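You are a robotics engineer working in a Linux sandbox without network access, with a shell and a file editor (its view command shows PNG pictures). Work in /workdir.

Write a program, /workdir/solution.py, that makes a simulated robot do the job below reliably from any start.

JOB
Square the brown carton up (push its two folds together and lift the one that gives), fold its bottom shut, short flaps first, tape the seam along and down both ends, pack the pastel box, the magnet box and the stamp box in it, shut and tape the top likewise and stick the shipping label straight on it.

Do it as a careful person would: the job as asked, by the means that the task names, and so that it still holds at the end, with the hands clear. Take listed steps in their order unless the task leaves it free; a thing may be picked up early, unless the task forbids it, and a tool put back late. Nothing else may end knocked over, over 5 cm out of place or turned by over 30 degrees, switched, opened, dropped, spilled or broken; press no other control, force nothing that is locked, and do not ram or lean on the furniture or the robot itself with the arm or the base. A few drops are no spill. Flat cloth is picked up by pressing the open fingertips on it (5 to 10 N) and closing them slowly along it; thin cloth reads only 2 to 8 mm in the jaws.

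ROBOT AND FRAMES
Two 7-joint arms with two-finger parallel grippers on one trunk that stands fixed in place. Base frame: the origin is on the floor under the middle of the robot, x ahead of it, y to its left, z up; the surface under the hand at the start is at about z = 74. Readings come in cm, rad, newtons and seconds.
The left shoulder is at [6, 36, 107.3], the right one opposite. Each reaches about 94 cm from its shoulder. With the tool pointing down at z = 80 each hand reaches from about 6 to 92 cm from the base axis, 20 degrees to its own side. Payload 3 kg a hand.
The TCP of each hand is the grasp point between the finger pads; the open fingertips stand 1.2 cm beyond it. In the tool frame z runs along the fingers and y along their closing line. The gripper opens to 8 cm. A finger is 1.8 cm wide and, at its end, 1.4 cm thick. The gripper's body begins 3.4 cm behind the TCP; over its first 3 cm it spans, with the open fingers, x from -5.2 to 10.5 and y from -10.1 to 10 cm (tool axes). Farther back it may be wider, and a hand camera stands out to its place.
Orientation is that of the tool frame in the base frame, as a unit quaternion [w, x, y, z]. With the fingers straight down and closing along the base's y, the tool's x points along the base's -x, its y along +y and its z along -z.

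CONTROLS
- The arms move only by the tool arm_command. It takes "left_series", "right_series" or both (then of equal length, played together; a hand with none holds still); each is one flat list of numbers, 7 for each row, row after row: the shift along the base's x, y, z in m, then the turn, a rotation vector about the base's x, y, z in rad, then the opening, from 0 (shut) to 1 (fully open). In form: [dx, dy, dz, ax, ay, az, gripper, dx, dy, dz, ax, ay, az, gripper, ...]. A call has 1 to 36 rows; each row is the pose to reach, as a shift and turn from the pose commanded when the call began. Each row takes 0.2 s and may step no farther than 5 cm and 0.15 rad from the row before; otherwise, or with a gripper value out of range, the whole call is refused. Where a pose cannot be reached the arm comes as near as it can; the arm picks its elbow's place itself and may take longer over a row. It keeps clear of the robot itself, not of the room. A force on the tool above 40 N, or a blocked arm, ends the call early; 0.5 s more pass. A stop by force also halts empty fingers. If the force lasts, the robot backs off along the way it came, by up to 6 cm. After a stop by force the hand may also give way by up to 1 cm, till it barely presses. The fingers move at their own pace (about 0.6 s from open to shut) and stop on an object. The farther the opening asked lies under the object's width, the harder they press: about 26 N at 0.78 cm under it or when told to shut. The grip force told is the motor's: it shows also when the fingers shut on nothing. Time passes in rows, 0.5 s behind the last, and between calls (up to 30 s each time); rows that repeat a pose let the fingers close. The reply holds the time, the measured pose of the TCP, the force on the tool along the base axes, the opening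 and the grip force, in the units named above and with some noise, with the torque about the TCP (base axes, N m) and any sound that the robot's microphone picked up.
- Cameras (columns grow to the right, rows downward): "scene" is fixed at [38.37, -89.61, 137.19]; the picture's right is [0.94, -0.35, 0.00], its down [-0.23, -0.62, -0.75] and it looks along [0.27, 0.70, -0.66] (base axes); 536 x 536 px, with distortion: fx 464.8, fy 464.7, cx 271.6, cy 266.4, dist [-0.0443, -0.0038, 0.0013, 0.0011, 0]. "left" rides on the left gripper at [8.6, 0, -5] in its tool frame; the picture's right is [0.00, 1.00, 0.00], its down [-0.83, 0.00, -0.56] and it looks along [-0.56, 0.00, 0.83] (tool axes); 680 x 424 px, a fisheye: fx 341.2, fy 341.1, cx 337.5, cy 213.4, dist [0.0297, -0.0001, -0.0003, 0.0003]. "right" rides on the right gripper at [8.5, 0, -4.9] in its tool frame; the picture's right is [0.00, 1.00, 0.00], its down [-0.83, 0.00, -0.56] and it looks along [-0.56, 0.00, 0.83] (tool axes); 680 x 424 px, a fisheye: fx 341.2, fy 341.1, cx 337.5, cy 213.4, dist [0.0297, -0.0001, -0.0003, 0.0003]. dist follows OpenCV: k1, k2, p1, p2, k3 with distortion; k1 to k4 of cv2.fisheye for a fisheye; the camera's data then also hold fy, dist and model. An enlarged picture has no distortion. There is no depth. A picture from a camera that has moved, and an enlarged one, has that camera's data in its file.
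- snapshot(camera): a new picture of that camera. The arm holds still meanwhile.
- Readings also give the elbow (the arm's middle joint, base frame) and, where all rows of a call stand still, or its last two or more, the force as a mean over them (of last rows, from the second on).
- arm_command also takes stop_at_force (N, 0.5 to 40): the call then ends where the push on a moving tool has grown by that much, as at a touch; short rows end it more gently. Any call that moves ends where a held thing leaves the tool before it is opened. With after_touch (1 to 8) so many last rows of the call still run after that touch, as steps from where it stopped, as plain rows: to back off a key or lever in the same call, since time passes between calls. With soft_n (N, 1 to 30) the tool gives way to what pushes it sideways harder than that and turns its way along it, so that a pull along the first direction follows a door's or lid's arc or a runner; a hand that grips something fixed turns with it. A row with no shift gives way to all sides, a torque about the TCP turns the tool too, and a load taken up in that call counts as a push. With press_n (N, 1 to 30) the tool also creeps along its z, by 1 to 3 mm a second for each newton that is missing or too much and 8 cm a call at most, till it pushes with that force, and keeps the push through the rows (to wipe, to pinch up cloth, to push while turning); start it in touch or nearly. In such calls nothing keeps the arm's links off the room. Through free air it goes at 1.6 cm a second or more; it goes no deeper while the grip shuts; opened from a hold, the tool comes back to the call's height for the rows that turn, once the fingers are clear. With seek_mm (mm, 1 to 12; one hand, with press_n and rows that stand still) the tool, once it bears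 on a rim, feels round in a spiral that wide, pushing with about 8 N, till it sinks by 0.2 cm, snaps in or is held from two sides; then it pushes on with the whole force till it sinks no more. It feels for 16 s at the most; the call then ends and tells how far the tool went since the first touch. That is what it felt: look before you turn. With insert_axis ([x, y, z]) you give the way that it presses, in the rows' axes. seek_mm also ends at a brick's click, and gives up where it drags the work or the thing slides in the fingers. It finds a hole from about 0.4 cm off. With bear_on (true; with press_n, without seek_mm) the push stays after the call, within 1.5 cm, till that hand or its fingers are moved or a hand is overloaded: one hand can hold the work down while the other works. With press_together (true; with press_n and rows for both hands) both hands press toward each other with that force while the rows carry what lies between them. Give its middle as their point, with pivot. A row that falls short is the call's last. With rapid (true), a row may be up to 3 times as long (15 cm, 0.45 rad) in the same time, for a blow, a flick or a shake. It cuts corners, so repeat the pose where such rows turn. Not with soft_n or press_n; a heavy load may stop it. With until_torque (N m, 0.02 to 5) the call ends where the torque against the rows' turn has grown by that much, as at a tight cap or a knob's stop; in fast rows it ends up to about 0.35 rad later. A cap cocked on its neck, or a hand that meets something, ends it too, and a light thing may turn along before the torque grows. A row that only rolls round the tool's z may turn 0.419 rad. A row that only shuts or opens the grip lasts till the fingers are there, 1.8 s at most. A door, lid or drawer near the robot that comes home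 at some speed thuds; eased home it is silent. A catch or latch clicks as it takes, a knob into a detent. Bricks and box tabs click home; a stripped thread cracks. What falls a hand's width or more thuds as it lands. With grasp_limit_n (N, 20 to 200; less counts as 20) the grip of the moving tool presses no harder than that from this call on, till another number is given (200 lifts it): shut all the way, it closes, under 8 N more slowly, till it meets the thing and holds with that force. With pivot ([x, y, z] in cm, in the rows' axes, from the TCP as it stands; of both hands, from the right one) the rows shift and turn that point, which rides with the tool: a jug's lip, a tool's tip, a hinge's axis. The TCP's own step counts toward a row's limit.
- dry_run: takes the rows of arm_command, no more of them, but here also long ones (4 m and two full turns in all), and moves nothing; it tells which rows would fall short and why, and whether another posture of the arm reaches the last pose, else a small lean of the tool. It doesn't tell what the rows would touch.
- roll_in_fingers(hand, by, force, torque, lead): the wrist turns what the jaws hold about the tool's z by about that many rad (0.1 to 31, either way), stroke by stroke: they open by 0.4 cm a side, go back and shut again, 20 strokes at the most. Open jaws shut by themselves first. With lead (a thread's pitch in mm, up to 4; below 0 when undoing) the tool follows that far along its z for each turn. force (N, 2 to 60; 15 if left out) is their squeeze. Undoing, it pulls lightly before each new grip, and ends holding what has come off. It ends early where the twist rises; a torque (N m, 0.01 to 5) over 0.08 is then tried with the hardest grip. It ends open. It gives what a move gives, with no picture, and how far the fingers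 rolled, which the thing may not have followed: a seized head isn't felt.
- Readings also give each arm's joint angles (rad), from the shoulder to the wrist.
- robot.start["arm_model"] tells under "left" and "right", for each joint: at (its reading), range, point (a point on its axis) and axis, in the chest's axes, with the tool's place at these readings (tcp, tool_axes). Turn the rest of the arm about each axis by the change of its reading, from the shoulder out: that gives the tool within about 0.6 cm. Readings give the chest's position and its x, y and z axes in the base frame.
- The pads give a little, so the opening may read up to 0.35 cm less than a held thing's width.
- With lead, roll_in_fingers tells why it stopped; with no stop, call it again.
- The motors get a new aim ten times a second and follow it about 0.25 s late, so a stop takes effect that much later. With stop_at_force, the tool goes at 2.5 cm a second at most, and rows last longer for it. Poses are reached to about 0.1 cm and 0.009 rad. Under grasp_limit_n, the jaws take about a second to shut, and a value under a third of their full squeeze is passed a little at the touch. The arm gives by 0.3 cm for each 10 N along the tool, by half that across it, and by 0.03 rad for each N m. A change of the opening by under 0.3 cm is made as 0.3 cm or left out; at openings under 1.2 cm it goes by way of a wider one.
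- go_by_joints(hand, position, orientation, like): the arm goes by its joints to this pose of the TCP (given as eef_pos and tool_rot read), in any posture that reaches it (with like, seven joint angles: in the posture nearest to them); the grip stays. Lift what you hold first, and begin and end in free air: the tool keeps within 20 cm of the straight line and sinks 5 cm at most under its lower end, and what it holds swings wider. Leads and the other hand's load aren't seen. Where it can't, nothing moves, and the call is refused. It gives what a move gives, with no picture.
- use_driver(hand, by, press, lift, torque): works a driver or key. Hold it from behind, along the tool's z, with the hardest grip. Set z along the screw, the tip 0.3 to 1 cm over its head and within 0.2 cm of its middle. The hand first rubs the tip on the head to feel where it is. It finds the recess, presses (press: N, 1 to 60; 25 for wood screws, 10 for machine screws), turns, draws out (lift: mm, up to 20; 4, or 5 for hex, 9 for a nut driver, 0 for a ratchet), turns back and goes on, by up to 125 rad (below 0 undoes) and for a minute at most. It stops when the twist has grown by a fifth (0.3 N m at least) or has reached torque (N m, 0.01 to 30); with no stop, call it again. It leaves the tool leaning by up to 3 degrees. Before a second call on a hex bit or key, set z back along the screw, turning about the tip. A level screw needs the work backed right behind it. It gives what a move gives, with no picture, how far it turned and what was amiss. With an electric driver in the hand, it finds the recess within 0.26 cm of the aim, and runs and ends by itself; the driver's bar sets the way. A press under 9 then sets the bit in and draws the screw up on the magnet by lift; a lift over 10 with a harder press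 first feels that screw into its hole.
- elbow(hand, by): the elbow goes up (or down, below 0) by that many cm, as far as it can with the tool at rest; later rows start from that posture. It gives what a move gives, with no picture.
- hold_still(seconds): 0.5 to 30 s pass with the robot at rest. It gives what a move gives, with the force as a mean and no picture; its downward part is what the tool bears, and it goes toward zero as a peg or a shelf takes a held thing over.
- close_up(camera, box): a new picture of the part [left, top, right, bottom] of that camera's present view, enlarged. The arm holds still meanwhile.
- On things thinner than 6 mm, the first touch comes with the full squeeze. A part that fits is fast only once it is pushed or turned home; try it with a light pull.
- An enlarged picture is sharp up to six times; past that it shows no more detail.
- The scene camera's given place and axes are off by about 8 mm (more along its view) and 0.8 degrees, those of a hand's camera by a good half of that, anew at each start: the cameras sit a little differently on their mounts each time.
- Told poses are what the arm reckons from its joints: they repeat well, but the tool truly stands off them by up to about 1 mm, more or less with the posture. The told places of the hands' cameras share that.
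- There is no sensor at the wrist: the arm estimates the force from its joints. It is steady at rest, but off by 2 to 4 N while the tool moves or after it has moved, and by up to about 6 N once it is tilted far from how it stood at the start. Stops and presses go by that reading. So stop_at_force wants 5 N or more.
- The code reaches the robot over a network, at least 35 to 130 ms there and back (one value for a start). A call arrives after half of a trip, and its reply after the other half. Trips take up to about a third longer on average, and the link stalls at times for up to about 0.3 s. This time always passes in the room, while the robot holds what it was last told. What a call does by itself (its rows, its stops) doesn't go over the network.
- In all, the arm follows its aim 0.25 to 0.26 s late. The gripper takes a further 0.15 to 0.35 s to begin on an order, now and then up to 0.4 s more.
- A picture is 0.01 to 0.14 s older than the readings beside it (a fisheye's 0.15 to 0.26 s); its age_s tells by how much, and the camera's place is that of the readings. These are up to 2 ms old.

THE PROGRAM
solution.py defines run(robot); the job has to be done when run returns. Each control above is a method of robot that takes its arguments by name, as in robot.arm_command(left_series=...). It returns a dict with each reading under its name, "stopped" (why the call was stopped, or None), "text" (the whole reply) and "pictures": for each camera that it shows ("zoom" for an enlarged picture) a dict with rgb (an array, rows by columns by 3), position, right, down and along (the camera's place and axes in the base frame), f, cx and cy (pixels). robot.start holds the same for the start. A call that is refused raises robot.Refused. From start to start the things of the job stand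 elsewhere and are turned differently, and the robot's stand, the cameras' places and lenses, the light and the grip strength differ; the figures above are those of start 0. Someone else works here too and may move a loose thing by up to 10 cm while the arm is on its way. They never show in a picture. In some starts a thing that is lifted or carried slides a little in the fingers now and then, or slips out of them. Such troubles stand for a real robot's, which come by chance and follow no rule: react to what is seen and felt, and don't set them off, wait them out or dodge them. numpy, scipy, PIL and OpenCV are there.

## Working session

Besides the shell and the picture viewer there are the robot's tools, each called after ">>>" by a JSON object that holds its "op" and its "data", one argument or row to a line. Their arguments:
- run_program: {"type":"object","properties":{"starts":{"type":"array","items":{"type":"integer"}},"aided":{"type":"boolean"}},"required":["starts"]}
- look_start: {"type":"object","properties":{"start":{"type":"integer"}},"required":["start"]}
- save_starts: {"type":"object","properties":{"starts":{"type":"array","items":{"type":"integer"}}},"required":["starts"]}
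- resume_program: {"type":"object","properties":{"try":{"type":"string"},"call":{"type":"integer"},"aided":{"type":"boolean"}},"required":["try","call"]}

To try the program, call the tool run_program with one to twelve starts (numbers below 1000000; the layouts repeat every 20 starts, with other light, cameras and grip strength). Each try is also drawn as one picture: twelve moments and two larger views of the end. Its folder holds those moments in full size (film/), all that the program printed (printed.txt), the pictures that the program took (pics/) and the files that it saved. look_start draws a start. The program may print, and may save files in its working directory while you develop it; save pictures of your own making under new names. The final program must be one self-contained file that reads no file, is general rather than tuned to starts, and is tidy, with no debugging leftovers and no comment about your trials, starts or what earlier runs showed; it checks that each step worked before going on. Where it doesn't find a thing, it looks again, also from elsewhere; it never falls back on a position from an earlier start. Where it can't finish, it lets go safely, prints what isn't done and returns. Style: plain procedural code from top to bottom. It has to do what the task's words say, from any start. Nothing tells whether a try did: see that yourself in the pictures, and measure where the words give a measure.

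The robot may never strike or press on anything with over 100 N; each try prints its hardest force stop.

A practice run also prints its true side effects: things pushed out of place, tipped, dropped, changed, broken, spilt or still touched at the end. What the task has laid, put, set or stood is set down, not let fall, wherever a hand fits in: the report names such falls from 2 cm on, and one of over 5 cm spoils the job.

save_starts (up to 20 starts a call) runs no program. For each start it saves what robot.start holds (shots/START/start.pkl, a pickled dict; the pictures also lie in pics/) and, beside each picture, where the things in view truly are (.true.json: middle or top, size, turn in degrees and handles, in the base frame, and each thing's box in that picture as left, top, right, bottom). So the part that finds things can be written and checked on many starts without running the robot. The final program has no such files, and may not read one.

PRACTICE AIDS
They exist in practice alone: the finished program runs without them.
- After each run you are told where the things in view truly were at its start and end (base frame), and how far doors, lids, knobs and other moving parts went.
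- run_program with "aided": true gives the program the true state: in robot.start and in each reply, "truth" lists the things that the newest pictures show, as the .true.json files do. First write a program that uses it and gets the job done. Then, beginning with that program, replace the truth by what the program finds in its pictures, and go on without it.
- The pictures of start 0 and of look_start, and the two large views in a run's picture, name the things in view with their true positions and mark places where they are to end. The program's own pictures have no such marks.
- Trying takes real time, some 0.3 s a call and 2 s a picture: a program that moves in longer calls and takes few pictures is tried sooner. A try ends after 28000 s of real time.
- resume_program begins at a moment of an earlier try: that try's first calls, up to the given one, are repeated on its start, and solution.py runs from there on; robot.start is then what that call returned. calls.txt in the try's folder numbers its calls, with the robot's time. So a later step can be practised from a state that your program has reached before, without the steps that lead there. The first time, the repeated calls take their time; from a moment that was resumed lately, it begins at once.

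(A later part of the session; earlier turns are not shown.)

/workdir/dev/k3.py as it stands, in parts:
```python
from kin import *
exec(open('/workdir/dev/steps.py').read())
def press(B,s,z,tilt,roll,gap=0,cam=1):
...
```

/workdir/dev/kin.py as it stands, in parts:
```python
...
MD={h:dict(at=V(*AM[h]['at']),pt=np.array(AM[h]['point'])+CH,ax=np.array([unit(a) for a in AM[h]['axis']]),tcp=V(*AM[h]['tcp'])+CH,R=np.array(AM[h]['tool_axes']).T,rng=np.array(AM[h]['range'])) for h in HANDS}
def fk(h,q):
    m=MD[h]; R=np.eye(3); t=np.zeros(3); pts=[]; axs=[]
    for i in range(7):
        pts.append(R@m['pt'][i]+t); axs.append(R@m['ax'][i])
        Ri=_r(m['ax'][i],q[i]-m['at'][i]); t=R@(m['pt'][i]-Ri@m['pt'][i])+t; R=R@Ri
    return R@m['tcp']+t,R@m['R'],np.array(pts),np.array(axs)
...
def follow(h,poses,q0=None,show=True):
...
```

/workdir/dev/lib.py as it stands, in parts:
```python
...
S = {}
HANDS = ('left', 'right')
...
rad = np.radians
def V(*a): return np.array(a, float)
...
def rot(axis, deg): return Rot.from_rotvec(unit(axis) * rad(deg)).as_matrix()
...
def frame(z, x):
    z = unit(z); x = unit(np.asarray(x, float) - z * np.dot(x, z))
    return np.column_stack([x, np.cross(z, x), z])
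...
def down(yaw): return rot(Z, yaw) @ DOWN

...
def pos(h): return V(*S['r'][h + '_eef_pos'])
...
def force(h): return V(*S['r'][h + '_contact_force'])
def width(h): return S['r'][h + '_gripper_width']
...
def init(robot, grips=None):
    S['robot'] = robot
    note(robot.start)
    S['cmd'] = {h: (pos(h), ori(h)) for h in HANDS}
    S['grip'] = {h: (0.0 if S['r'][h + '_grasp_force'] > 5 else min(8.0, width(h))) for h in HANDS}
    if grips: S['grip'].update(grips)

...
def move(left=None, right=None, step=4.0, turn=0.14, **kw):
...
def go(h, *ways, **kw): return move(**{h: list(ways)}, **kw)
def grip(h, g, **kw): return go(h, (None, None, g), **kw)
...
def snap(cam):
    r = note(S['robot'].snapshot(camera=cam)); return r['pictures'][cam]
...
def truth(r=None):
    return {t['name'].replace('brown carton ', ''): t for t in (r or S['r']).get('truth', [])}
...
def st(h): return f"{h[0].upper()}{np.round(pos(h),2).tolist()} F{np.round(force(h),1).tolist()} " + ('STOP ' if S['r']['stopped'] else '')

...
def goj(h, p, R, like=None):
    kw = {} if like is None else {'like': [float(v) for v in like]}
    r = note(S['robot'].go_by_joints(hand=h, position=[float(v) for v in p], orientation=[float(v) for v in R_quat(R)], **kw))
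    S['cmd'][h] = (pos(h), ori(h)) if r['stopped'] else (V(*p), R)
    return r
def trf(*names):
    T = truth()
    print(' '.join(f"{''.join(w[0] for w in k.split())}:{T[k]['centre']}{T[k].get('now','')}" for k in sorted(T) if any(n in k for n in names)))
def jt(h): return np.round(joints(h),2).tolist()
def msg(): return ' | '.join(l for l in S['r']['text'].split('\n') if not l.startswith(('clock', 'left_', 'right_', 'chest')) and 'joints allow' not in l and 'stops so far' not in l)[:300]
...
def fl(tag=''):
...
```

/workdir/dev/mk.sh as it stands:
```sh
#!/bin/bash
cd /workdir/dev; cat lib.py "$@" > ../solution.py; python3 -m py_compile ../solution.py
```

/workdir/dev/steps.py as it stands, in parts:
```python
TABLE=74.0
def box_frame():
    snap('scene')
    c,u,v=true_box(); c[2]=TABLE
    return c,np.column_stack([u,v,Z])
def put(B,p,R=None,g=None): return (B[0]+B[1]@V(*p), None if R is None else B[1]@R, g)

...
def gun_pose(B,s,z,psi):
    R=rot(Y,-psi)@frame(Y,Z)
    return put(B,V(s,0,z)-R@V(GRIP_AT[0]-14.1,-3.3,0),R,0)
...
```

>>> {"op": "resume_program", "data": {
  "try": "029_start12",
  "call": 122,
  "aided": true
}}

```text
start 12: the program ran to its end; ended at 313 s after 59 calls; force stops 0; side effects: none; picture: runs/031_start12/film.png
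truly, at the start (base frame, cm): brown carton middle [45.3, -21.1, 74.2], turned -91.0 degrees; pastel box middle [35.9, 8.7, 75.3], turned -77.0 degrees; brown carton inside top [40.8, -21.0, 81.8], turned -91.0 degrees; magnet box middle [46.0, -1.3, 75.6], turned 80.0 degrees; stamp box middle [59.0, -2.4, 75.8], turned 85.0 degrees; shipping label middle [51.2, 12.8, 81.5], turned -90.0 degrees; brown carton back top flap middle [53.8, -36.3, 75.1], turned to 0.0 degrees (shut 90.0, open 0.0); brown carton back wall middle [44.9, -36.1, 75.1], turned to 178.0 degrees (shut 90.0, open 0.0); carton leaflet middle [76.6, -24.3, 87.3], turned -90.0 degrees; brown carton right wall middle [44.9, -39.6, 74.4], turned to 2.0 degrees (shut 90.0, open 0.0); brown carton front top flap middle [54.1, -21.3, 74.2], turned to 0.0 degrees (shut 90.0, open 0.0); brown carton left top flap middle [53.8, -17.8, 74.8], turned to 0.0 degrees (shut 90.0, open 0.0); label feeder middle [53.8, 12.8, 77.7], turned -90.0 degrees; brown carton left wall middle [45.3, -17.6, 74.8], turned to 2.0 degrees (shut 90.0, open 0.0); brown carton back bottom flap middle [36.1, -35.9, 75.1], turned to 0.0 degrees (shut 90.0, open 0.0); brown carton right bottom flap middle [36.4, -39.4, 74.4], turned to -0.0 degrees (shut 90.0, open 0.0)
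truly, at the end (base frame, cm): brown carton middle [51.2, -26.9, 86.6], turned 20.0 degrees; pastel box middle [35.9, 8.7, 75.3], turned -77.0 degrees; brown carton inside top [48.5, -19.7, 91.1], turned 20.0 degrees; magnet box middle [46.0, -1.3, 75.6], turned 80.0 degrees; stamp box middle [59.0, -2.4, 75.8], turned 85.0 degrees; shipping label middle [51.2, 12.8, 81.5], turned -90.0 degrees; brown carton back wall middle [46.1, -12.4, 86.6], turned to 91.0 degrees (shut 90.0, open 0.0); brown carton back bottom flap middle [47.4, -16.0, 91.7], turned to 89.9 degrees (shut 90.0, open 0.0); brown carton front bottom flap middle [49.9, -23.3, 91.7], turned to 90.1 degrees (shut 90.0, open 0.0); brown carton front top flap middle [51.2, -26.9, 77.8], turned to 0.9 degrees (shut 90.0, open 0.0); brown carton back top flap middle [46.1, -12.4, 77.8], turned to -0.3 degrees (shut 90.0, open 0.0); brown carton left bottom flap middle [41.8, -22.3, 91.3], turned to 89.8 degrees (shut 90.0, open 0.0); brown carton right bottom flap middle [55.5, -17.1, 91.3], turned to 89.8 degrees (shut 90.0, open 0.0); brown carton left wall middle [38.2, -23.5, 86.6], turned to 89.0 degrees (shut 90.0, open 0.0); brown carton right wall middle [59.1, -15.8, 86.6], turned to 89.0 degrees (shut 90.0, open 0.0); brown carton left top flap middle [38.2, -23.5, 78.2], turned to 0.0 degrees (shut 90.0, open 0.0)
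truly, parts that move: brown carton back top flap turns from 90 (shut) to 0 (open) degrees: 0 at the start, -0.3 to 1.3 on the way, -0.3 at the end; brown carton back wall turns from 90 (shut) to 0 (open) degrees: 178 at the start, 91 to 178 on the way, 91 at the end; brown carton right wall turns from 90 (shut) to 0 (open) degrees: 2 at the start, 2 to 89 on the way, 89 at the end; brown carton front top flap turns from 90 (shut) to 0 (open) degrees: 0 at the start, 0 to 0.9 on the way, 0.9 at the end; brown carton left top flap turns from 90 (shut) to 0 (open) degrees: 0 at the start, 0 to 0 on the way, 0 at the end; brown carton left wall turns from 90 (shut) to 0 (open) degrees: 2 at the start, 2 to 89 on the way, 89 at the end; brown carton back bottom flap turns from 90 (shut) to 0 (open) degrees: 0 at the start, 0 to 90.3 on the way, 89.9 at the end; brown carton right bottom flap turns from 90 (shut) to 0 (open) degrees: -0 at the start, -0 to 90 on the way, 89.8 at the end

45 -0.5 8 [[0.6, 11.7, 0.2], [-0.6, -11.7, 0.9]]  [86.6] dn [[0.3, 10.4, 0.9], [-2.2, -9.7, 0.7]]  [86.6] up [[-0.0, 10.4, -3.0], [-1.6, -10.4, -0.3]]  [86.6] 3s [[-0.1, 10.6, -3.0], [-1.6, -10.3, -0.3]]  [86.6] 
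45 -1.0 8 [[0.1, 21.4, -0.7], [-1.7, -21.8, -0.4]]  [86.6] dn [[0.1, 21.7, 0.3], [-1.0, -22.2, 1.3]]  [86.6] up [[0.5, 20.5, -2.7], [-1.1, -20.9, -1.1]]  [86.6] 3s [[0.5, 20.5, -2.7], [-1.0, -21.0, -1.1]]  [86.6] 
45 -0.8 0 [[0.2, 18.2, 0.0], [-2.1, -18.0, 0.4]]  [86.6] dn [[0.9, 18.0, 1.2], [-2.0, -17.5, 0.9]]  [86.6] up [[1.7, 18.2, -2.2], [-1.0, -17.7, 0.5]]  [86.6] 3s [[1.7, 18.1, -2.3], [-1.1, -17.7, 0.3]]  [86.6] 
60 -0.8 8 [[1.1, 15.2, -0.9], [-1.1, -14.3, -0.3]]  [86.6] dn [[1.6, 16.2, 0.6], [-1.6, -16.1, 0.9]]  [86.6] up [[0.7, 14.4, -2.0], [-1.4, -14.9, 0.0]]  [86.6] 3s [[0.7, 14.3, -2.0], [-1.4, -14.8, 0.0]]  [86.6] 
70 -0.8 8 [[-0.1, 14.4, 0.6], [-1.6, -13.9, 1.1]]  [86.6] dn [[-0.0, 15.4, 0.2], [-1.2, -15.9, 2.0]]  [86.6] up [[0.8, 15.3, -1.9], [-1.5, -15.1, -0.3]]  [86.6] 3s [[0.6, 15.2, -1.8], [-1.5, -15.1, -0.4]]  [86.6] 
76 -0.8 8 [[-0.6, 16.9, 4.3], [-1.7, -15.4, 0.8]]  [86.6] dn [[-0.8, 15.6, 11.1], [-3.2, -16.1, 12.0]]  [86.6] up [[2.4, 15.4, -2.6], [-1.2, -16.2, -0.2]]  [87.7] 3s [[2.5, 15.5, -2.6], [-1.4, -16.0, -0.1]]  [87.7] 
82 -0.8 8 [[-1.2, 15.4, 2.0], [-1.3, -16.2, 1.8]]  [86.6] dn [[-2.9, 17.7, 12.1], [-5.0, -18.3, 14.3]]  [86.6] up [[-0.8, 13.9, -2.9], [-1.0, -15.2, 1.1]]  [87.6] 3s [[-0.6, 13.9, -2.9], [-1.2, -15.3, 1.0]]  [87.6]
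```

```bash
cd /workdir/dev; cat > k4.py <<'E'
from kin import *
import sys
exec(open('/workdir/dev/steps.py').read())
def segd(a,b,c,d):
    t=np.linspace(0,1,8)[:,None]; A=a+(b-a)*t; C=c+(d-c)*t
    return np.linalg.norm(A[:,None]-C[None],axis=2).min()
def caps(h,q):
    p,R,pts,_=fk(h,q)
    return [(pts[1],pts[3],7),(pts[3],pts[4],6.5),(pts[4],p-R[:,2]*20.7,5.5),(p-R[:,2]*26,p-R[:,2]*12,5)]
def ev(W):
    res={h:follow(h,W[h],show=False) for h in W}
    err=max(x[1] for h in res for x in res[h][1:]); mar=min(np.minimum(x[0]-MD[h]['rng'][:,0],MD[h]['rng'][:,1]-x[0]).min() for h in res for x in res[h])
    d=99
    if len(W)==2:
        for a,b in zip(res['left'],res['right']):
            d=min(d,min(segd(x[0],x[1],y[0],y[1])-x[2]-y[2] for x in caps('left',a[0]) for y in caps('right',b[0])))
    return f"{'X' if err>0.3 else ' '}{mar:.2f}/{d:2.0f}"
def short(B,sl,cam):
    W={}
    for h,s in (('left',sl),('right',-sl)):
        R=rot(Y,s*10)@down(cam); out=R[:,1]*np.sign(R[0,1])*s
        def corner(d,z,k): return put(B,V(s*(11.15-d),0,17.3+z)+out*k-R[:,2]*1.2,R,8)
        W[h]=[corner(-2.2,12,5.4),corner(-2.2,5.5,5.4),corner(4.3,2.4,5.4),corner(1,-10,4)]
    return W
def longf(B):
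    W={}
    for h,s in (('left',1),('right',-1)):
        R=rot(X,-s*30)@down(-s*90)
        W[h]=[put(B,V(0,s*a,z),R) for a,z in ((12,30),(11,24),(3,19),(3,12),(15,13))]
    return W
def tape(B):
    RH=rot(Z,45)@rot(X,-30)@down(-90); RS=rot(X,-45)@down(-90)
    hold=put(B,V(-5,0,18.7),RH); side=put(B,V(2,6.8,18.7),RS)
    out=[]
    for dz in (0,-7.4):
        r=[gun_pose(B,s,z+dz,p) for s,z,p in ((16,24,5),(11.6,13,5),(10.8,18.9,5),(4,18.9,15),(-4,18.9,20),(-12,18.7,58),(-12.5,13.4,60),(-13.8,13.4,22))]
        l=[(w[0]+Z*dz,w[1]) for w in [hold]*4+[side]*4]
        out.append({'left':l,'right':r})
    return {h:out[0][h]+out[1][h] for h in HANDS}
def over(B):
    W={}
    for h,s in (('left',1),('right',-1)):
        R0=rot(X,-s*90)@down(-s*90)
        def ps(a,z,el=12): return put(B,V(0,s*9,z),rot(X,s*el)@rot(Y,a)@R0)
        W[h]=[ps(0,25,45),ps(0,16),ps(45,22),ps(90,15),ps(135,20),ps(180,9),ps(180,25,45)]
    return W
def pack(B,s):
    R=rot(X,s*28)@down(-s*90)
    return {'left':[put(B,V(0,s*2,28),R),put(B,V(0,s*2,27),R),put(B,V(0,s*2,3),R)]}
for c in ((50,-12),(50,-21),(55,-15),(52,-29),(56,-27),(61,-24),(61,-14)):
    print(c,'   short L+ cam-90, L- cam-90, L- cam90 | long | tape | over | pack +v, -v')
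    for beta in (-45,-30,-15,0,15,30,45,60,90):
        B=(V(*c,74),rot(Z,beta))
        print(f'{beta:4d}',ev(short(B,1,-90)) if beta>=15 else ' '*8,ev(short(B,-1,-90)) if beta<=0 else ' '*8,'|',ev(longf(B)),'|',ev(tape(B)) if -30<=beta<=60 else ' '*8,'|',ev(over(B)) if beta<=15 else ' '*8,'|',ev(pack(B,1))[:5],ev(pack(B,-1))[:5],flush=True)
E
time python3 k4.py
```

```text
(50, -12)    short L+ cam-90, L- cam-90, L- cam90 | long | tape | over | pack +v, -v
 -45           0.00/ 7 |  0.08/ 8 |          |  0.09/25 |  0.91  0.79
 -30           0.00/ 7 |  0.20/ 8 | X0.00/12 |  0.20/25 |  0.87  0.60
 -15           0.08/ 5 |  0.35/ 8 | X0.00/12 |  0.36/25 |  0.84  0.39
   0           0.23/ 0 |  0.51/ 8 | X0.00/12 |  0.53/25 |  0.80  0.16
  15  0.05/14          |  0.61/ 8 | X0.00/12 |  0.62/25 |  0.77  0.00
  30  0.01/17          |  0.32/ 8 | X0.00/12 |          |  0.75 X0.00
  45  0.04/19          |  0.27/ 8 | X0.06/ 6 |          |  0.75 X0.00
  60  0.15/19          |  0.17/ 8 | X0.00/-3 |          |  0.76 X0.00
  90  0.48/19          | X0.00/-10 |          |          |  0.82  0.96
(50, -21)    short L+ cam-90, L- cam-90, L- cam90 | long | tape | over | pack +v, -v
 -45          X0.00/ 7 |  0.03/ 8 |          |  0.08/25 |  0.70  0.65
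 -30           0.03/ 7 |  0.17/ 8 | X0.00/12 |  0.19/25 |  0.64  0.46
 -15           0.19/ 2 |  0.34/ 8 | X0.00/12 |  0.36/25 |  0.57  0.26
   0           0.34/-3 |  0.50/ 8 | X0.00/12 |  0.55/25 |  0.36  0.04
  15 X0.00/15          |  0.56/ 8 |  0.09/12 | X0.00/25 | X0.22 X0.00
  30 X0.00/18          |  0.41/ 8 |  0.07/ 8 |          | X0.26 X0.00
  45  0.01/19          |  0.41/ 8 |  0.07/ 2 |          | X0.13 X0.00
  60  0.15/19          |  0.54/ 8 |  0.25/-4 |          | X0.22 X0.00
  90  0.47/19          | X0.00/-12 |          |          |  0.58  0.80
(55, -15)    short L+ cam-90, L- cam-90, L- cam90 | long | tape | over | pack +v, -v
 -45           0.00/ 7 |  0.22/ 8 |          |  0.21/25 |  0.76  0.75
 -30           0.00/ 6 |  0.35/ 8 | X0.00/12 |  0.33/25 |  0.71  0.57
 -15           0.15/ 2 |  0.49/ 8 | X0.00/12 |  0.51/25 |  0.66  0.37
   0           0.29/-3 |  0.67/ 8 | X0.00/12 |  0.69/25 |  0.60  0.16
  15 X0.00/13          |  0.68/ 8 |  0.15/12 |  0.01/24 |  0.53  0.00
  30 X0.00/14          |  0.43/ 8 |  0.11/ 9 |          | X0.02 X0.00
  45  0.16/19          |  0.37/ 8 |  0.02/ 0 |          | X0.06 X0.00
  60  0.29/19          |  0.52/ 8 | X0.00/-9 |          |  0.36 X0.00
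  90  0.63/19          | X0.00/-11 |          |          |  0.61  0.84
(52, -29)    short L+ cam-90, L- cam-90, L- cam90 | long | tape | over | pack +v, -v
 -45           0.00/ 7 |  0.11/ 8 |          | X0.00/25 | X0.20  0.42
 -30           0.16/ 3 |  0.28/ 8 | X0.00/12 |  0.29/25 | X0.30  0.33
 -15           0.32/-1 |  0.46/ 8 | X0.00/ 8 |  0.45/25 | X0.40  0.14
   0           0.47/-8 |  0.57/ 8 | X0.00/12 |  0.14/25 | X0.08  0.00
  15 X0.00/16          |  0.63/ 8 |  0.30/10 | X0.00/25 | X0.27 X0.00
  30 X0.00/18          |  0.53/ 8 |  0.25/ 4 |          | X0.45 X0.00
  45  0.10/19          |  0.57/ 8 |  0.26/-3 |          | X0.38 X0.00
  60  0.27/19          |  0.77/ 6 |  0.43/-6 |          | X0.44 X0.00
  90  0.56/18          | X0.00/-12 |          |          | X0.20  0.54
(56, -27)    short L+ cam-90, L- cam-90, L- cam90 | long | tape | over | pack +v, -v
 -45           0.00/ 6 | X0.09/ 8 |          | X0.00/25 | X0.28  0.24
 -30           0.16/ 2 |  0.40/ 8 | X0.00/12 |  0.41/25 | X0.28  0.35
 -15           0.31/-2 |  0.57/ 8 | X0.00/12 |  0.48/25 | X0.17  0.17
   0           0.46/-8 |  0.70/ 8 |  0.06/12 |  0.22/25 | X0.17  0.00
  15 X0.02/15          |  0.69/ 8 |  0.35/10 | X0.00/25 | X0.16 X0.00
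  30 X0.08/18          |  0.55/ 8 |  0.30/ 3 |          | X0.08 X0.00
  45 X0.19/19          |  0.56/ 8 |  0.26/-5 |          | X0.39 X0.00
  60  0.36/19          |  0.73/ 6 | X0.00/-10 |          | X0.25 X0.00
  90  0.68/19          | X0.00/-11 |          |          | X0.12  0.51
(61, -24)    short L+ cam-90, L- cam-90, L- cam90 | long | tape | over | pack +v, -v
 -45           0.00/ 6 | X0.21/ 8 |          | X0.00/24 | X0.20 X0.20
 -30           0.12/ 2 |  0.53/ 8 | X0.00/12 |  0.25/25 | X0.20  0.29
 -15           0.26/-3 |  0.71/ 8 | X0.00/12 |  0.48/25 | X0.19  0.20
   0           0.36/-7 |  0.80/ 8 |  0.15/12 |  0.33/25 | X0.22  0.02
  15 X0.17/14          |  0.76/ 8 |  0.43/10 | X0.00/25 | X0.40 X0.00
  30 X0.22/17          |  0.59/ 8 | X0.00/-9 |          | X0.28 X0.00
  45 X0.33/19          |  0.56/ 8 | X0.09/-7 |          | X0.33 X0.00
  60  0.50/19          |  0.68/ 7 | X0.08/-11 |          | X0.16 X0.00
  90  0.84/19          | X0.00/-12 |          |          | X0.24  0.48
(61, -14)    short L+ cam-90, L- cam-90, L- cam90 | long | tape | over | pack +v, -v
 -45           0.00/ 7 |  0.41/ 8 |          | X0.03/25 |  0.66  0.65
 -30           0.00/ 5 |  0.53/ 8 |  0.04/12 |  0.52/25 |  0.59  0.58
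 -15           0.07/ 1 |  0.67/ 8 |  0.04/12 |  0.69/25 |  0.50  0.39
   0          X0.24/-2 |  0.87/ 8 |  0.10/12 |  0.66/25 | X0.27  0.19
  15 X0.04/12          |  0.77/ 8 |  0.32/12 | X0.00/24 | X0.37  0.00
  30 X0.17/16          |  0.53/ 8 | X0.00/-10 |          | X0.42 X0.00
  45  0.34/19          |  0.43/ 8 | X0.00/-11 |          | X0.27 X0.00
  60  0.48/19          |  0.50/ 8 | X0.00/-10 |          | X0.39 X0.00
  90  0.84/19          | X0.00/-9 |          |          | X0.20  0.75
real	1m20.423s
user	1m19.856s
sys	0m0.166s
```

```bash
cd /workdir/dev; cat >> steps.py <<'E'

def inside_frame(beta):
    snap('scene'); T=truth()
    if 'inside' in T:
        t=T['inside']; y=(t['yaw']-beta+90)%180-90+beta
        return V(t['top'][0],t['top'][1],TABLE),rot(Z,y)
    print('no inside',list(T)); S['uref']=rot(Z,beta)@X
    return box_frame()
SIDES=(('left',1),('right',-1))
def lean_press(B,s,z,tilt,gap):
    R=rot(X,-s*tilt)@down(-s*90)
    return put(B,V(0,s*(7.85+gap+0.92*abs(R[1,0])),z)-R[:,2]*1.2,R,8)
def slide(B,c,beta,z,tilt):
    move(**{h:[lean_press(B,s,max(z+10,23),tilt,3),lean_press(B,s,z,tilt,2)] for h,s in SIDES})
    move(**{h:[lean_press(B,s,z,tilt,-0.3)] for h,s in SIDES},step=0.6)
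    b0=np.degrees(np.arctan2(B[1][1,0],B[1][0,0]))
    Bs=[(B[0]+(c-B[0])*f,rot(Z,b0+(beta-b0)*f)) for f in np.linspace(0.1,1,10)]
    move(**{h:[lean_press(b,s,z,tilt,-0.3) for b in Bs] for h,s in SIDES},step=1.5); print('slid',st('left'),st('right'),msg())
    B=Bs[-1]
    move(**{h:[lean_press(B,s,z,tilt,2),lean_press(B,s,z+8,tilt,3)] for h,s in SIDES})
    return B
def pad_press(B,s,at,a,gap,lift=0,el=13):
    """at: contact point (u,z) on the carton as it first stands; a: how far it is turned"""
    T=rot(Y,a); e=el*np.cos(rad(a))
    R=T@rot(X,-s*(90-e))@down(-s*90)
    mid=11.36*abs(np.sin(rad(a)))+8.94*abs(np.cos(rad(a)))+lift
    return put(B,T@V(at[0],s*(7.85+gap+0.75*abs(np.sin(rad(e)))),at[1]-8.94)+Z*mid-R[:,2]*1.2,R,8)
def turn_over(B):
    def rep(t): print(t,[np.round(B[1].T@force(h),1).tolist() for h in HANDS],msg()[:80],jt('left'),jt('right'))
    for at,a0 in (((-4,15.9),0),((-4,8.9),90)):
        def both(*ws): return {h:[pad_press(B,s,at,*w) for w in ws] for h,s in SIDES}
        move(**both((a0,2.0))); move(**both((a0,-0.6)),step=0.6); rep('sq')
        move(**both((a0,-0.6,1.5),*[(a0+k,-0.6,1.5) for k in range(10,91,10)]),step=2.5); rep('turned')
        move(**both((a0+90,-0.6,0.1)),step=0.5); rep('down'); snap('scene'); trf('wall')
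        move(**both((a0+90,2.0)),step=1)
    move(**both((180,4,12,45)))
def splay(B,rim,amax):
    W={}
    for h,s in SIDES:
        def tip(a,r,tilt,gap=0):
            R=rot(X,-s*tilt)@down(-s*90)
            n=V(0,-s*np.cos(rad(a)),np.sin(rad(a)))
            q=V(0,s*7.67,rim)+r*V(0,s*np.sin(rad(a)),np.cos(rad(a)))+n*(0.18+gap+0.92*abs(R[:,0]@n))
            return put(B,q-R[:,2]*1.2,R,8)
        W[h]=[tip(0,13,25,2.5),tip(0,5.9,25,2.0)]+[tip(a,5.7,25-a/8,max(0,25-a)*0.03) for a in np.linspace(0,amax,9)]+[tip(50,6,20,3),tip(0,13,25)]
    for a,b in ((0,2),(2,7),(7,11),(11,13)):
        move(**{h:W[h][a:b] for h in W},step=1.5 if a else 4); fl(f'{b} '+st('left')+st('right')+msg())
E
cat > e23.py <<'E'
def run(robot):
    init(robot,{'left':8,'right':8})
    B=inside_frame(20); print(B)
    B=slide(B,V(52,-23,74),-10,15,30); print(inside_frame(-10))
    turn_over(B)
    B=inside_frame(-10); print(B); fl()
    B=slide(B,V(52,-23,74),60,13,45); B=inside_frame(60); print(B)
    splay(B,10.4,90); snap('scene'); fl(); print(inside_frame(60))
    print(robot.dry_run(left_series=[0.1,0,0,0,0,0,1, 0.6,0,0,0,0,0,1, 0,0,0,0,0,3,1]))
E
./mk.sh steps.py e23.py
```

```text
(no output)
```

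>>> {"op": "resume_program", "data": {
  "try": "029_start12",
  "call": 122,
  "aided": true
}}

```text
start 12: the program ran to its end; ended at 275 s after 32 calls; force stops 0; side effects: none; picture: runs/032_start12/film.png
truly, at the start (base frame, cm): brown carton middle [45.3, -21.1, 74.2], turned -91.0 degrees; pastel box middle [35.9, 8.7, 75.3], turned -77.0 degrees; brown carton inside top [40.8, -21.0, 81.8], turned -91.0 degrees; magnet box middle [46.0, -1.3, 75.6], turned 80.0 degrees; stamp box middle [59.0, -2.4, 75.8], turned 85.0 degrees; shipping label middle [51.2, 12.8, 81.5], turned -90.0 degrees; brown carton back top flap middle [53.8, -36.3, 75.1], turned to 0.0 degrees (shut 90.0, open 0.0); brown carton back wall middle [44.9, -36.1, 75.1], turned to 178.0 degrees (shut 90.0, open 0.0); carton leaflet middle [76.6, -24.3, 87.3], turned -90.0 degrees; brown carton right wall middle [44.9, -39.6, 74.4], turned to 2.0 degrees (shut 90.0, open 0.0); brown carton front top flap middle [54.1, -21.3, 74.2], turned to 0.0 degrees (shut 90.0, open 0.0); brown carton left top flap middle [53.8, -17.8, 74.8], turned to 0.0 degrees (shut 90.0, open 0.0); label feeder middle [53.8, 12.8, 77.7], turned -90.0 degrees; brown carton left wall middle [45.3, -17.6, 74.8], turned to 2.0 degrees (shut 90.0, open 0.0); brown carton back bottom flap middle [36.1, -35.9, 75.1], turned to 0.0 degrees (shut 90.0, open 0.0); brown carton right bottom flap middle [36.4, -39.4, 74.4], turned to -0.0 degrees (shut 90.0, open 0.0)
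truly, at the end (base frame, cm): brown carton middle [58.7, -26.7, 79.2], turned -120.0 degrees; pastel box middle [35.9, 8.7, 75.3], turned -77.0 degrees; magnet box middle [46.0, -1.3, 75.6], turned 80.0 degrees; stamp box middle [59.0, -2.4, 75.8], turned 85.0 degrees; shipping label middle [51.2, 12.8, 81.5], turned -90.0 degrees; brown carton front top flap middle [58.7, -26.6, 88.1], turned to 1.2 degrees (shut 90.0, open 0.0); brown carton back top flap middle [45.4, -19.2, 88.1], turned to 1.3 degrees (shut 90.0, open 0.0); brown carton left top flap middle [57.6, -13.2, 87.7], turned to 0.0 degrees (shut 90.0, open 0.0); brown carton right top flap middle [46.5, -32.6, 87.7], turned to 1.1 degrees (shut 90.0, open 0.0); brown carton back wall middle [45.3, -19.2, 79.2], turned to 91.0 degrees (shut 90.0, open 0.0); carton leaflet middle [76.6, -24.3, 87.3], turned -90.0 degrees; brown carton left wall middle [57.6, -13.2, 79.2], turned to 89.0 degrees (shut 90.0, open 0.0); brown carton front bottom flap middle [55.4, -24.8, 74.2], turned to 90.2 degrees (shut 90.0, open 0.0); brown carton right wall middle [46.4, -32.6, 79.2], turned to 89.0 degrees (shut 90.0, open 0.0); brown carton back bottom flap middle [48.6, -21.1, 74.2], turned to 90.2 degrees (shut 90.0, open 0.0); brown carton left bottom flap middle [55.7, -16.6, 74.6], turned to 89.9 degrees (shut 90.0, open 0.0)
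truly, parts that move: brown carton back top flap turns from 90 (shut) to 0 (open) degrees: 0 at the start, 0 to 2.8 on the way, 1.3 at the end; brown carton back wall turns from 90 (shut) to 0 (open) degrees: 178 at the start, 91 to 178 on the way, 91 at the end; brown carton right wall turns from 90 (shut) to 0 (open) degrees: 2 at the start, 2 to 89 on the way, 89 at the end; brown carton front top flap turns from 90 (shut) to 0 (open) degrees: 0 at the start, 0 to 3.1 on the way, 1.2 at the end; brown carton left top flap turns from 90 (shut) to 0 (open) degrees: 0 at the start, 0 to 0 on the way, 0 at the end; brown carton left wall turns from 90 (shut) to 0 (open) degrees: 2 at the start, 2 to 89 on the way, 89 at the end; brown carton back bottom flap turns from 90 (shut) to 0 (open) degrees: 0 at the start, 0 to 90.3 on the way, 90.2 at the end; brown carton right bottom flap turns from 90 (shut) to 0 (open) degrees: -0 at the start, -0 to 90 on the way, 89.9 at the end
 carton inside', 'top': [52.1, -22.8, 74.8], 'size': [20.8, 13.8], 'yaw': -120.0}, {'name': 'magnet box', 'centre': [46.0, -1.3, 75.6], 'size': [8.2, 5.0, 3.2], 'yaw': 80.0, 'tilt': 0, 'foot_top_z': [74.0, 77.2]}, {'name': 'stamp box', 'centre': [59.0, -2.4, 75.8], 'size': [6.6, 4.6, 3.6], 'yaw': 85.0, 'tilt': 0, 'foot_top_z': [74.0, 77.6]}, {'name': 'shipping label', 'centre': [51.2, 12.8, 81.5], 'size': [7.6, 11.4, 0.0], 'yaw': -90.0, 'tilt': 0, 'foot_top_z': [81.4, 81.6]}, {'name': 'brown carton front top flap', 'centre': [58.7, -26.6, 88.1], 'handles': [[58.6, -26.6, 91.1]], 'moves': 'turns', 'axis': [-0.5, -0.87, 0.0], 'pivot': [58.7, -26.7, 84.3], 'now': 1.2, 'shut_open': [90.0, 0.0]}, {'name': 'brown carton back top flap', 'centre': [45.4, -19.2, 88.1], 'handles': [[45.4, -19.3, 91.1]], 'moves':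 'turns', 'axis': [0.5, 0.87, 0.0], 'pivot': [45.3, -19.2, 84.3], 'now': 1.3, 'shut_open': [90.0, 0.0]}, {'name': 'brown carton left top flap', 'centre': [57.6, -13.2, 87.7], 'handles': [[57.6, -13.3, 90.7]], 'moves': 'turns', 'axis': [0.87, -0.48, 0.0], 'pivot': [57.6, -13.2, 83.9], 'now': 0.0, 'shut_open': [90.0, 0.0]}, {'name': 'brown carton right top flap', 'centre': [46.5, -32.6, 87.7], 'handles': [[46.5, -32.5, 90.7]], 'moves': 'turns', 'axis': [-0.87, 0.48, 0.0], 'pivot': [46.4, -32.6, 83.9], 'now': 1.1, 'shut_open': [90.0, 0.0]}, {'name': 'brown carton back wall', 'centre': [45.3, -19.2, 79.2], 'moves': 'turns', 'axis': [0.0, 0.0, -1.0], 'pivot': [40.0, -28.8, 79.2], 'now': 91.0, 'shut_open': [90.0, 0.0]}, {'name': 'carton leaflet', 'centre': [76.6, -24.3, 87.3], 'size': [42.0, 19.3, 26.5], 'yaw': -90.0, 'tilt': 0, 'foot_top_z': [74.0, 100.5]}, {'name': 'brown carton left wall', 'centre': [57.6, -13.2, 79.2], 'moves': 'turns', 'axis': [0.0, 0.0, -1.0], 'pivot': [50.9, -9.8, 79.2], 'now': 89.0, 'shut_open': [90.0, 0.0]}, {'name': 'brown carton front bottom flap', 'centre': [55.4, -24.8, 74.2], 'handles': [[54.6, -20.2, 74.2]], 'moves': 'turns', 'axis': [0.5, 0.87, 0.0], 'pivot': [58.7, -26.7, 74.2], 'now': 90.2, 'shut_open': [90.0, 0.0]}, {'name': 'brown carton right wall', 'centre': [46.4, -32.6, 79.2], 'moves': 'turns', 'axis': [0.0, 0.0, -1.0], 'pivot': [53.1, -36.1, 79.2], 'now': 89.0, 'shut_open': [90.0, 0.0]}, {'name': 'brown carton back bottom flap', 'centre': [48.6, -21.1, 74.2], 'handles': [[49.4, -25.7, 74.2]], 'moves': 'turns', 'axis': [-0.5, -0.87, 0.0], 'pivot': [45.3, -19.2, 74.2], 'now': 90.2, 'shut_open': [90.0, 0.0]}], 'pictures': {}}
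```

```bash
cd /workdir; cut -c1-700 runs/032_start12/printed.txt; grep -o "'text': .*" runs/032_start12/printed.txt | cut -c1-900
```

```text
(array([ 48.2, -19.8,  74. ]), array([[ 0.93969262, -0.34202014,  0.        ],
       [ 0.34202014,  0.93969262,  0.        ],
       [ 0.        ,  0.        ,  1.        ]]))
slid L[53.76, -13.9, 90.05] F[-0.6, 6.2, -0.6]  R[50.41, -32.05, 90.06] F[-1.5, -4.9, 0.1]  
(array([ 49.5, -22.6,  74. ]), array([[ 0.98480775,  0.17364818,  0.        ],
       [-0.17364818,  0.98480775,  0.        ],
       [ 0.        ,  0.        ,  1.        ]]))
sq [[-3.7, 14.1, 1.5], [-1.9, -13.9, 2.5]]  [0.82, 0.58, -0.22, 2.0, 1.89, 1.23, -2.54] [-1.94, 1.5, 1.21, 2.65, -0.36, 0.64, -1.66]
turned [[2.1, 10.1, 0.9], [-2.0, -9.7, 0.1]]  [0.62, 0.87, -0.13, 1.58, 1.91, 1.41, -0.88] [-1.58, 1.39, 1.22, 2.26, 0.32, 0.8, -0.55]
down [[2.7, 11.7, 1.5], [-2.7, -10.8, 0.3]]  [0.61, 0.9, -0.12, 1.56, 1.92, 1.41, -0.89] [-1.57, 1.4, 1.2, 2.25, 0.31, 0.8, -0.57]
bw:[57.2, -16.1, 87.6]91.0 lw:[55.8, -23.6, 98.9]89.0 rw:[55.9, -23.7, 76.5]89.0
sq [[-4.0, 14.7, 3.3], [-2.8, -12.7, 4.8]]  [0.64, 0.74, -0.1, 1.84, 1.94, 1.41, -1.02] [-1.73, 1.37, 1.18, 2.47, 0.3, 0.76, -0.62]
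turned [[-1.1, 13.0, -0.3], [-0.7, -10.9, 0.8]]  [0.62, 0.85, -0.07, 1.65, 1.78, 1.2, 0.65] [-1.38, 0.98, 1.04, 2.32, 0.7, 0.78, 0.69]
down [[-0.6, 12.5, 3.7], [-0.0, -12.0, 1.1]]  [0.61, 0.88, -0.06, 1.63, 1.78, 1.2, 0.64] [-1.36, 1.01, 1.01, 2.31, 0.69, 0.77, 0.68]
bw:[53.5, -15.4, 79.2]91.0 lw:[63.2, -25.1, 79.3]89.0 rw:[41.2, -21.0, 79.3]89.0
(array([ 52.1, -23. ,  74. ]), array([[ 0.98480775,  0.17364818,  0.        ],
       [-0.17364818,  0.98480775,  0.        ],
       [ 0.        ,  0.        ,  1.        ]]))
 c[52.1, -22.9, 0.0] y-10 th89 b:90,?,90,90 t:0,1,0,1 
slid L[43.99, -18.47, 87.82] F[-3.6, 1.8, -0.3]  R[59.91, -27.6, 87.9] F[0.8, -1.8, 1.0]  
(array([ 52.1, -22.8,  74. ]), array([[ 0.5      , -0.8660254,  0.       ],
       [ 0.8660254,  0.5      ,  0.       ],
       [ 0.       ,  0.       ,  1.       ]]))
2 L[44.36, -18.37, 97.0] F[0.4, -0.7, -3.5] R[58.33, -26.51, 97.56] F[-0.2, -1.2, 0.1] left hand out of reach, approached as far as the arm can: row 2 (row 2: joint 5, 6 at its end (1 is at the shoulder); short by 1.8 cm and 0.07 rad) c[52.0, -22.9, 0.0] y61 th89 b:90,?,90,90 t:0,1,1,1 
7 L[44.46, -18.41, 96.29] F[1.1, 0.2, -2.1] R[58.21, -26.4, 96.29] F[-0.8, -0.1, 1.1] left hand out of reach, approached as far as the arm can: row 1 (row 1: joint 5, 6 at its end (1 is at the shoulder); short by 0.6 cm and 0.035 rad) c[52.0, -22.9, -0.0] y61 th89 b:90,?,90,90 t:0,1,1,1 
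11 L[44.17, -18.14, 95.71] F[1.6, 0.0, -1.3] R[58.91, -26.78, 95.18] F[-0.6, -1.2, 0.8] left hand out of reach, approached as far as the arm can: row 1 (row 1: joint 5, 6 at its end (1 is at the shoulder); short by 0.5 cm and 0.035 rad) c[52.0, -22.9, -0.0] y61 th89 b:90,?,90,90 t:0,1,1,1 
13 L[44.05, -18.0, 95.36] F[1.0, -0.7, -1.4] R[59.63, -27.15, 94.29] F[-2.0, -1.0, 0.2] left hand out of reach, approached as far as the arm can: row 1 (row 1: joint 5, 6 at its end (1 is at the shoulder); short by 0.8 cm and 0.07 rad) c[52.0, -22.9, -0.0] y61 th89 b:90,?,90,90 t:0,1,1,1 
 c[52.0, -22.9, -0.0] y60 th89 b:?,?,90,90 t:0,1,1,1 
(array([ 52.1, -22.8,  74. ]), array([[ 0.5      , -0.8660254,  0.       ],
       [ 0.8660254,  0.5      ,  0.       ],
       [ 0.       ,  0.       ,  1.       ]]))
{'stopped': None, 'text': 'left hand would fall short: row 1, 2, 3 (row 1: joint 5, 6 at its end (1 is at the shoulder); short by 7.6 cm and 0.017 rad; no clear posture reaches the last pose from here; it does with the tool turned by [-0.157, -0.209, 0.0] rad about the base axes)', 'left hand would fall short': 'row 1, 2, 3 (row 1: joint 5, 6 at its end (1 is at the shoulder); short by 7.6 cm and 0.017 rad; no clear posture reaches the last pose from here; it does with the tool turned by [-0.157, -0.209, 0.0] rad about the base axes)', 'truth': [{'name': 'brown carton', 'centre': [58.7, -26.7, 79.2], 'size': [22.0, 10.1, 0.4], 'yaw': -120.0, 'tilt': 90, 'foot_top_z': [74.2, 84.3]}, {'name': 
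'text': 'left hand would fall short: row 1, 2, 3 (row 1: joint 5, 6 at its end (1 is at the shoulder); short by 7.6 cm and 0.017 rad; no clear posture reaches the last pose from here; it does with the tool turned by [-0.157, -0.209, 0.0] rad about the base axes)', 'left hand would fall short': 'row 1, 2, 3 (row 1: joint 5, 6 at its end (1 is at the shoulder); short by 7.6 cm and 0.017 rad; no clear posture reaches the last pose from here; it does with the tool turned by [-0.157, -0.209, 0.0] rad about the base axes)', 'truth': [{'name': 'brown carton', 'centre': [58.7, -26.7, 79.2], 'size': [22.0, 10.1, 0.4], 'yaw': -120.0, 'tilt': 90, 'foot_top_z': [74.2, 84.3]}, {'name': 'pastel box', 'centre': [35.9, 8.7, 75.3], 'size': [11.0, 4.8, 2.6], 'yaw': -77.0, 'tilt': 0, 'foot_top_z': [74.0, 76.6]}, {'name': 'brown carton inside', 'top': [52.1, -22.8, 74.8], 'size': [20.8, 13.8], 'yaw': -120.0
```

```bash
cd /workdir; tail -14 runs/032_start12/calls.txt | tr '\n' ';'; cd dev; cat >> steps.py <<'E'
NATURAL={'left':[0.6,0.4,0.1,1.7,0,1.0,-0.8],'right':[0.0,0.2,0,2.0,0,1.0,-0.8]}
def fly(h,p,R):
    goj(h,p,R,NATURAL[h])
def pack_R(w,phi):
    return frame(-Z*np.cos(rad(phi))+w*np.sin(rad(phi)),w)
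def pack(B,name,floor,phi,off,first=False):
    t=truth()[name]; c=V(*t['centre']); L,Wd,H=t['size']
    az=np.degrees(np.arctan2(c[1]-36,c[0]-6))
    a=az+180+((t['yaw']-az+195)%180-195)
    w=rot(Z,a)@X; R=pack_R(w,phi); g=c+w*off; g[2]=TABLE+H-0.3
    fly('left',g+Z*22,R); go('left',(g+Z*5,R,min(8,Wd+2.2)),(g,),step=2.5); print(name,st('left'),msg())
    grip('left',0); go('left',(g+Z*3,),step=1); go('left',(g+Z*24,)); print(width('left'),st('left'),jt('left'),msg())
    w=-B[1][:,1]; R=pack_R(w,phi); p=B[0]+w*(off+(0.4 if first else 0.4))+Z*(floor+H-0.3)
    go('left',(V(*p[:2],TABLE+25),R)); print(st('left'),jt('left'),msg()); snap('left')
    go('left',(p+Z*8,),step=2); fl(st('left')+msg())
    go('left',(p-Z*0.3,),step=1,stop_at_force=6); fl(st('left')+str(np.round(pos('left')-p,2))+msg()[:60])
    grip('left',Wd+1.2); snap('left'); go('left',(V(*p[:2],TABLE+25),),step=2.5); snap('left'); print(truth().get(name)); fl()
E
cat > e24.py <<'E'
def run(robot):
    init(robot,{'left':8,'right':8})
    B=inside_frame(-10)
    for h,s in SIDES: fly(h,*lean_press(B,s,24,30,3)[:2]); print(jt(h))
    B=slide(B,V(52,-23,74),60,14,30); B=inside_frame(60); print(B,jt('left'),jt('right'))
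    splay(B,10.4,90); snap('scene'); fl(); B=inside_frame(60); print(B[0])
    go('right',(V(50,-55,110),down(30)))
    snap('scene')
    pack(B,'pastel box',0.35,27,1.5,True)
    snap('scene'); pack(B,'magnet box',2.95,20,0.7)
    snap('scene'); pack(B,'stamp box',6.15,15,0)
E
./mk.sh steps.py e24.py
```

```text
141 258.7 s arm_command;142 258.9 s snapshot;143 265.5 s arm_command;144 266.9 s arm_command;145 269.8 s arm_command;146 271.4 s arm_command;147 271.5 s snapshot;148 272.7 s arm_command;149 273.5 s arm_command;150 274.3 s arm_command;151 275.1 s arm_command;152 275.2 s snapshot;153 275.3 s snapshot;154 275.4 s dry_run;
```

>>> {"op": "resume_program", "data": {
  "try": "032_start12",
  "call": 142,
  "aided": true
}}

```text
start 12: the program crashed; ended at 289 s after 16 calls; force stops 0; side effects: none; picture: runs/033_start12/film.png
truly, at the start (base frame, cm): brown carton middle [45.3, -21.1, 74.2], turned -91.0 degrees; pastel box middle [35.9, 8.7, 75.3], turned -77.0 degrees; brown carton inside top [40.8, -21.0, 81.8], turned -91.0 degrees; magnet box middle [46.0, -1.3, 75.6], turned 80.0 degrees; stamp box middle [59.0, -2.4, 75.8], turned 85.0 degrees; shipping label middle [51.2, 12.8, 81.5], turned -90.0 degrees; brown carton back top flap middle [53.8, -36.3, 75.1], turned to 0.0 degrees (shut 90.0, open 0.0); brown carton back wall middle [44.9, -36.1, 75.1], turned to 178.0 degrees (shut 90.0, open 0.0); carton leaflet middle [76.6, -24.3, 87.3], turned -90.0 degrees; brown carton right wall middle [44.9, -39.6, 74.4], turned to 2.0 degrees (shut 90.0, open 0.0); brown carton front top flap middle [54.1, -21.3, 74.2], turned to 0.0 degrees (shut 90.0, open 0.0); brown carton left top flap middle [53.8, -17.8, 74.8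], turned to 0.0 degrees (shut 90.0, open 0.0); label feeder middle [53.8, 12.8, 77.7], turned -90.0 degrees; brown carton left wall middle [45.3, -17.6, 74.8], turned to 2.0 degrees (shut 90.0, open 0.0); brown carton back bottom flap middle [36.1, -35.9, 75.1], turned to 0.0 degrees (shut 90.0, open 0.0); brown carton right bottom flap middle [36.4, -39.4, 74.4], turned to -0.0 degrees (shut 90.0, open 0.0)
truly, at the end (base frame, cm): brown carton middle [58.9, -26.3, 79.2], turned -120.0 degrees; pastel box middle [35.9, 8.7, 75.3], turned -77.0 degrees; magnet box middle [46.0, -1.3, 75.6], turned 80.0 degrees; stamp box middle [59.0, -2.4, 75.8], turned 85.0 degrees; shipping label middle [51.2, 12.8, 81.5], turned -90.0 degrees; brown carton back top flap middle [43.2, -17.6, 87.1], turned to -43.2 degrees (shut 90.0, open 0.0); brown carton right top flap middle [46.7, -32.2, 87.7], turned to 1.1 degrees (shut 90.0, open 0.0); brown carton left top flap middle [57.7, -12.9, 87.7], turned to 0.0 degrees (shut 90.0, open 0.0); brown carton back wall middle [45.4, -18.9, 79.2], turned to 91.0 degrees (shut 90.0, open 0.0); brown carton front top flap middle [61.2, -27.6, 87.1], turned to -43.6 degrees (shut 90.0, open 0.0); brown carton right wall middle [46.6, -32.3, 79.2], turned to 89.0 degrees (shut 90.0, open 0.0); brown carton left wall middle [57.7, -12.9, 79.2], turned to 89.0 degrees (shut 90.0, open 0.0); brown carton back bottom flap middle [48.8, -20.8, 74.2], turned to 90.1 degrees (shut 90.0, open 0.0); brown carton right bottom flap middle [48.5, -29.0, 74.6], turned to 89.9 degrees (shut 90.0, open 0.0); brown carton left bottom flap middle [55.9, -16.2, 74.6], turned to 89.9 degrees (shut 90.0, open 0.0); brown carton front bottom flap middle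 [55.6, -24.4, 74.2], turned to 90.2 degrees (shut 90.0, open 0.0)
truly, parts that move: brown carton back top flap turns from 90 (shut) to 0 (open) degrees: 0 at the start, -87.8 to 3.3 on the way, -43.2 at the end; brown carton back wall turns from 90 (shut) to 0 (open) degrees: 178 at the start, 91 to 178 on the way, 91 at the end; brown carton right wall turns from 90 (shut) to 0 (open) degrees: 2 at the start, 2 to 89 on the way, 89 at the end; brown carton front top flap turns from 90 (shut) to 0 (open) degrees: 0 at the start, -88.4 to 3.5 on the way, -43.6 at the end; brown carton left top flap turns from 90 (shut) to 0 (open) degrees: 0 at the start, 0 to 0 on the way, 0 at the end; brown carton left wall turns from 90 (shut) to 0 (open) degrees: 2 at the start, 2 to 89 on the way, 89 at the end; brown carton back bottom flap turns from 90 (shut) to 0 (open) degrees: 0 at the start, 0 to 90.3 on the way, 90.1 at the end; brown carton right bottom flap turns from 90 (shut) to 0 (open) degrees: -0 at the start, -0 to 90 on the way, 89.9 at the end
[0.16, 0.42, 0.6, 1.9, 0.37, 0.65, -1.33]
[0.77, -0.32, -0.9, 2.57, 0.4, 0.78, -1.79]
slid L[44.19, -18.5, 88.98] F[-1.1, 0.5, -2.1]  R[59.73, -27.53, 89.09] F[0.2, -2.5, 0.2]  
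(array([ 52.2, -22.6,  74. ]), array([[ 0.5      , -0.8660254,  0.       ],
       [ 0.8660254,  0.5      ,  0.       ],
       [ 0.       ,  0.       ,  1.       ]])) [1.98, 0.44, -0.96, 2.19, 0.28, 0.25, 0.35] [0.68, 0.58, -0.8, 1.67, 0.59, 1.59, -2.9]
2 L[47.68, -19.99, 91.34] F[1.7, -0.7, 0.5] R[56.67, -25.16, 91.35] F[-1.5, -0.7, 0.3]  c[52.1, -22.7, 0.0] y61 th89 b:90,90,90,90 t:0,1,1,1 
7 L[42.4, -16.97, 90.49] F[4.4, -3.3, 3.6] R[62.05, -28.3, 90.37] F[-3.8, 2.2, 3.7]  c[52.1, -22.6, 0.0] y61 th89 b:90,90,90,90 t:0,1,-44,-41 
11 L[40.37, -15.83, 86.12] F[1.0, -1.8, 4.0] R[64.04, -29.42, 86.04] F[-2.0, 1.2, 4.6]  c[52.1, -22.6, 0.0] y61 th89 b:90,90,90,90 t:0,1,-88,-88 
13 L[45.95, -19.01, 98.5] F[0.2, -0.7, -2.1] R[58.4, -26.2, 98.45] F[-0.1, -0.5, -0.5]  c[52.2, -22.6, -0.0] y61 th89 b:90,90,90,90 t:0,1,-44,-43 
 c[52.2, -22.6, 0.0] y61 th89 b:90,90,90,90 t:0,1,-44,-43 
[ 52.2 -22.5  74. ]
Traceback (most recent call last):
  File "solution.py", line 283, in run
    pack(B,'pastel box',0.35,27,1.5,True)
    ~~~~^^^^^^^^^^^^^^^^^^^^^^^^^^^^^^^^^
  File "solution.py", line 264, in pack
    t=truth()[name]; c=V(*t['centre']); L,Wd,H=t['size']
      ~~~~~~~^^^^^^
KeyError: 'pastel box'
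```

```bash
cd /workdir; tail -3 runs/033_start12/calls.txt | tr '\n' ';'; cd dev; python3 - <<'E'
s=open('steps.py').read()
s=s.replace("t=truth()[name]; c=V(*t['centre'])","t=ITEMS[name]; c=V(*t['centre'])")
s+="""
ITEMS={'pastel box':dict(centre=[35.9,8.7,75.3],yaw=-77,size=[11,4.8,2.6]),'magnet box':dict(centre=[46,-1.3,75.6],yaw=80,size=[8.2,5,3.2]),'stamp box':dict(centre=[59,-2.4,75.8],yaw=85,size=[6.6,4.6,3.6])}
"""
open('steps.py','w').write(s)
E
cat > e25.py <<'E'
def run(robot):
    init(robot,{'left':8,'right':8})
    B=(V(52.2,-22.6,74),rot(Z,60.5))
    pack(B,'pastel box',0.35,27,1.5,True)
    pack(B,'magnet box',2.95,20,0.7)
    pack(B,'stamp box',6.15,15,0)
    print(inside_frame(60)[0])
E
./mk.sh steps.py e25.py
```

```text
156 284.9 s snapshot;157 288.8 s arm_command;158 288.9 s snapshot;
```

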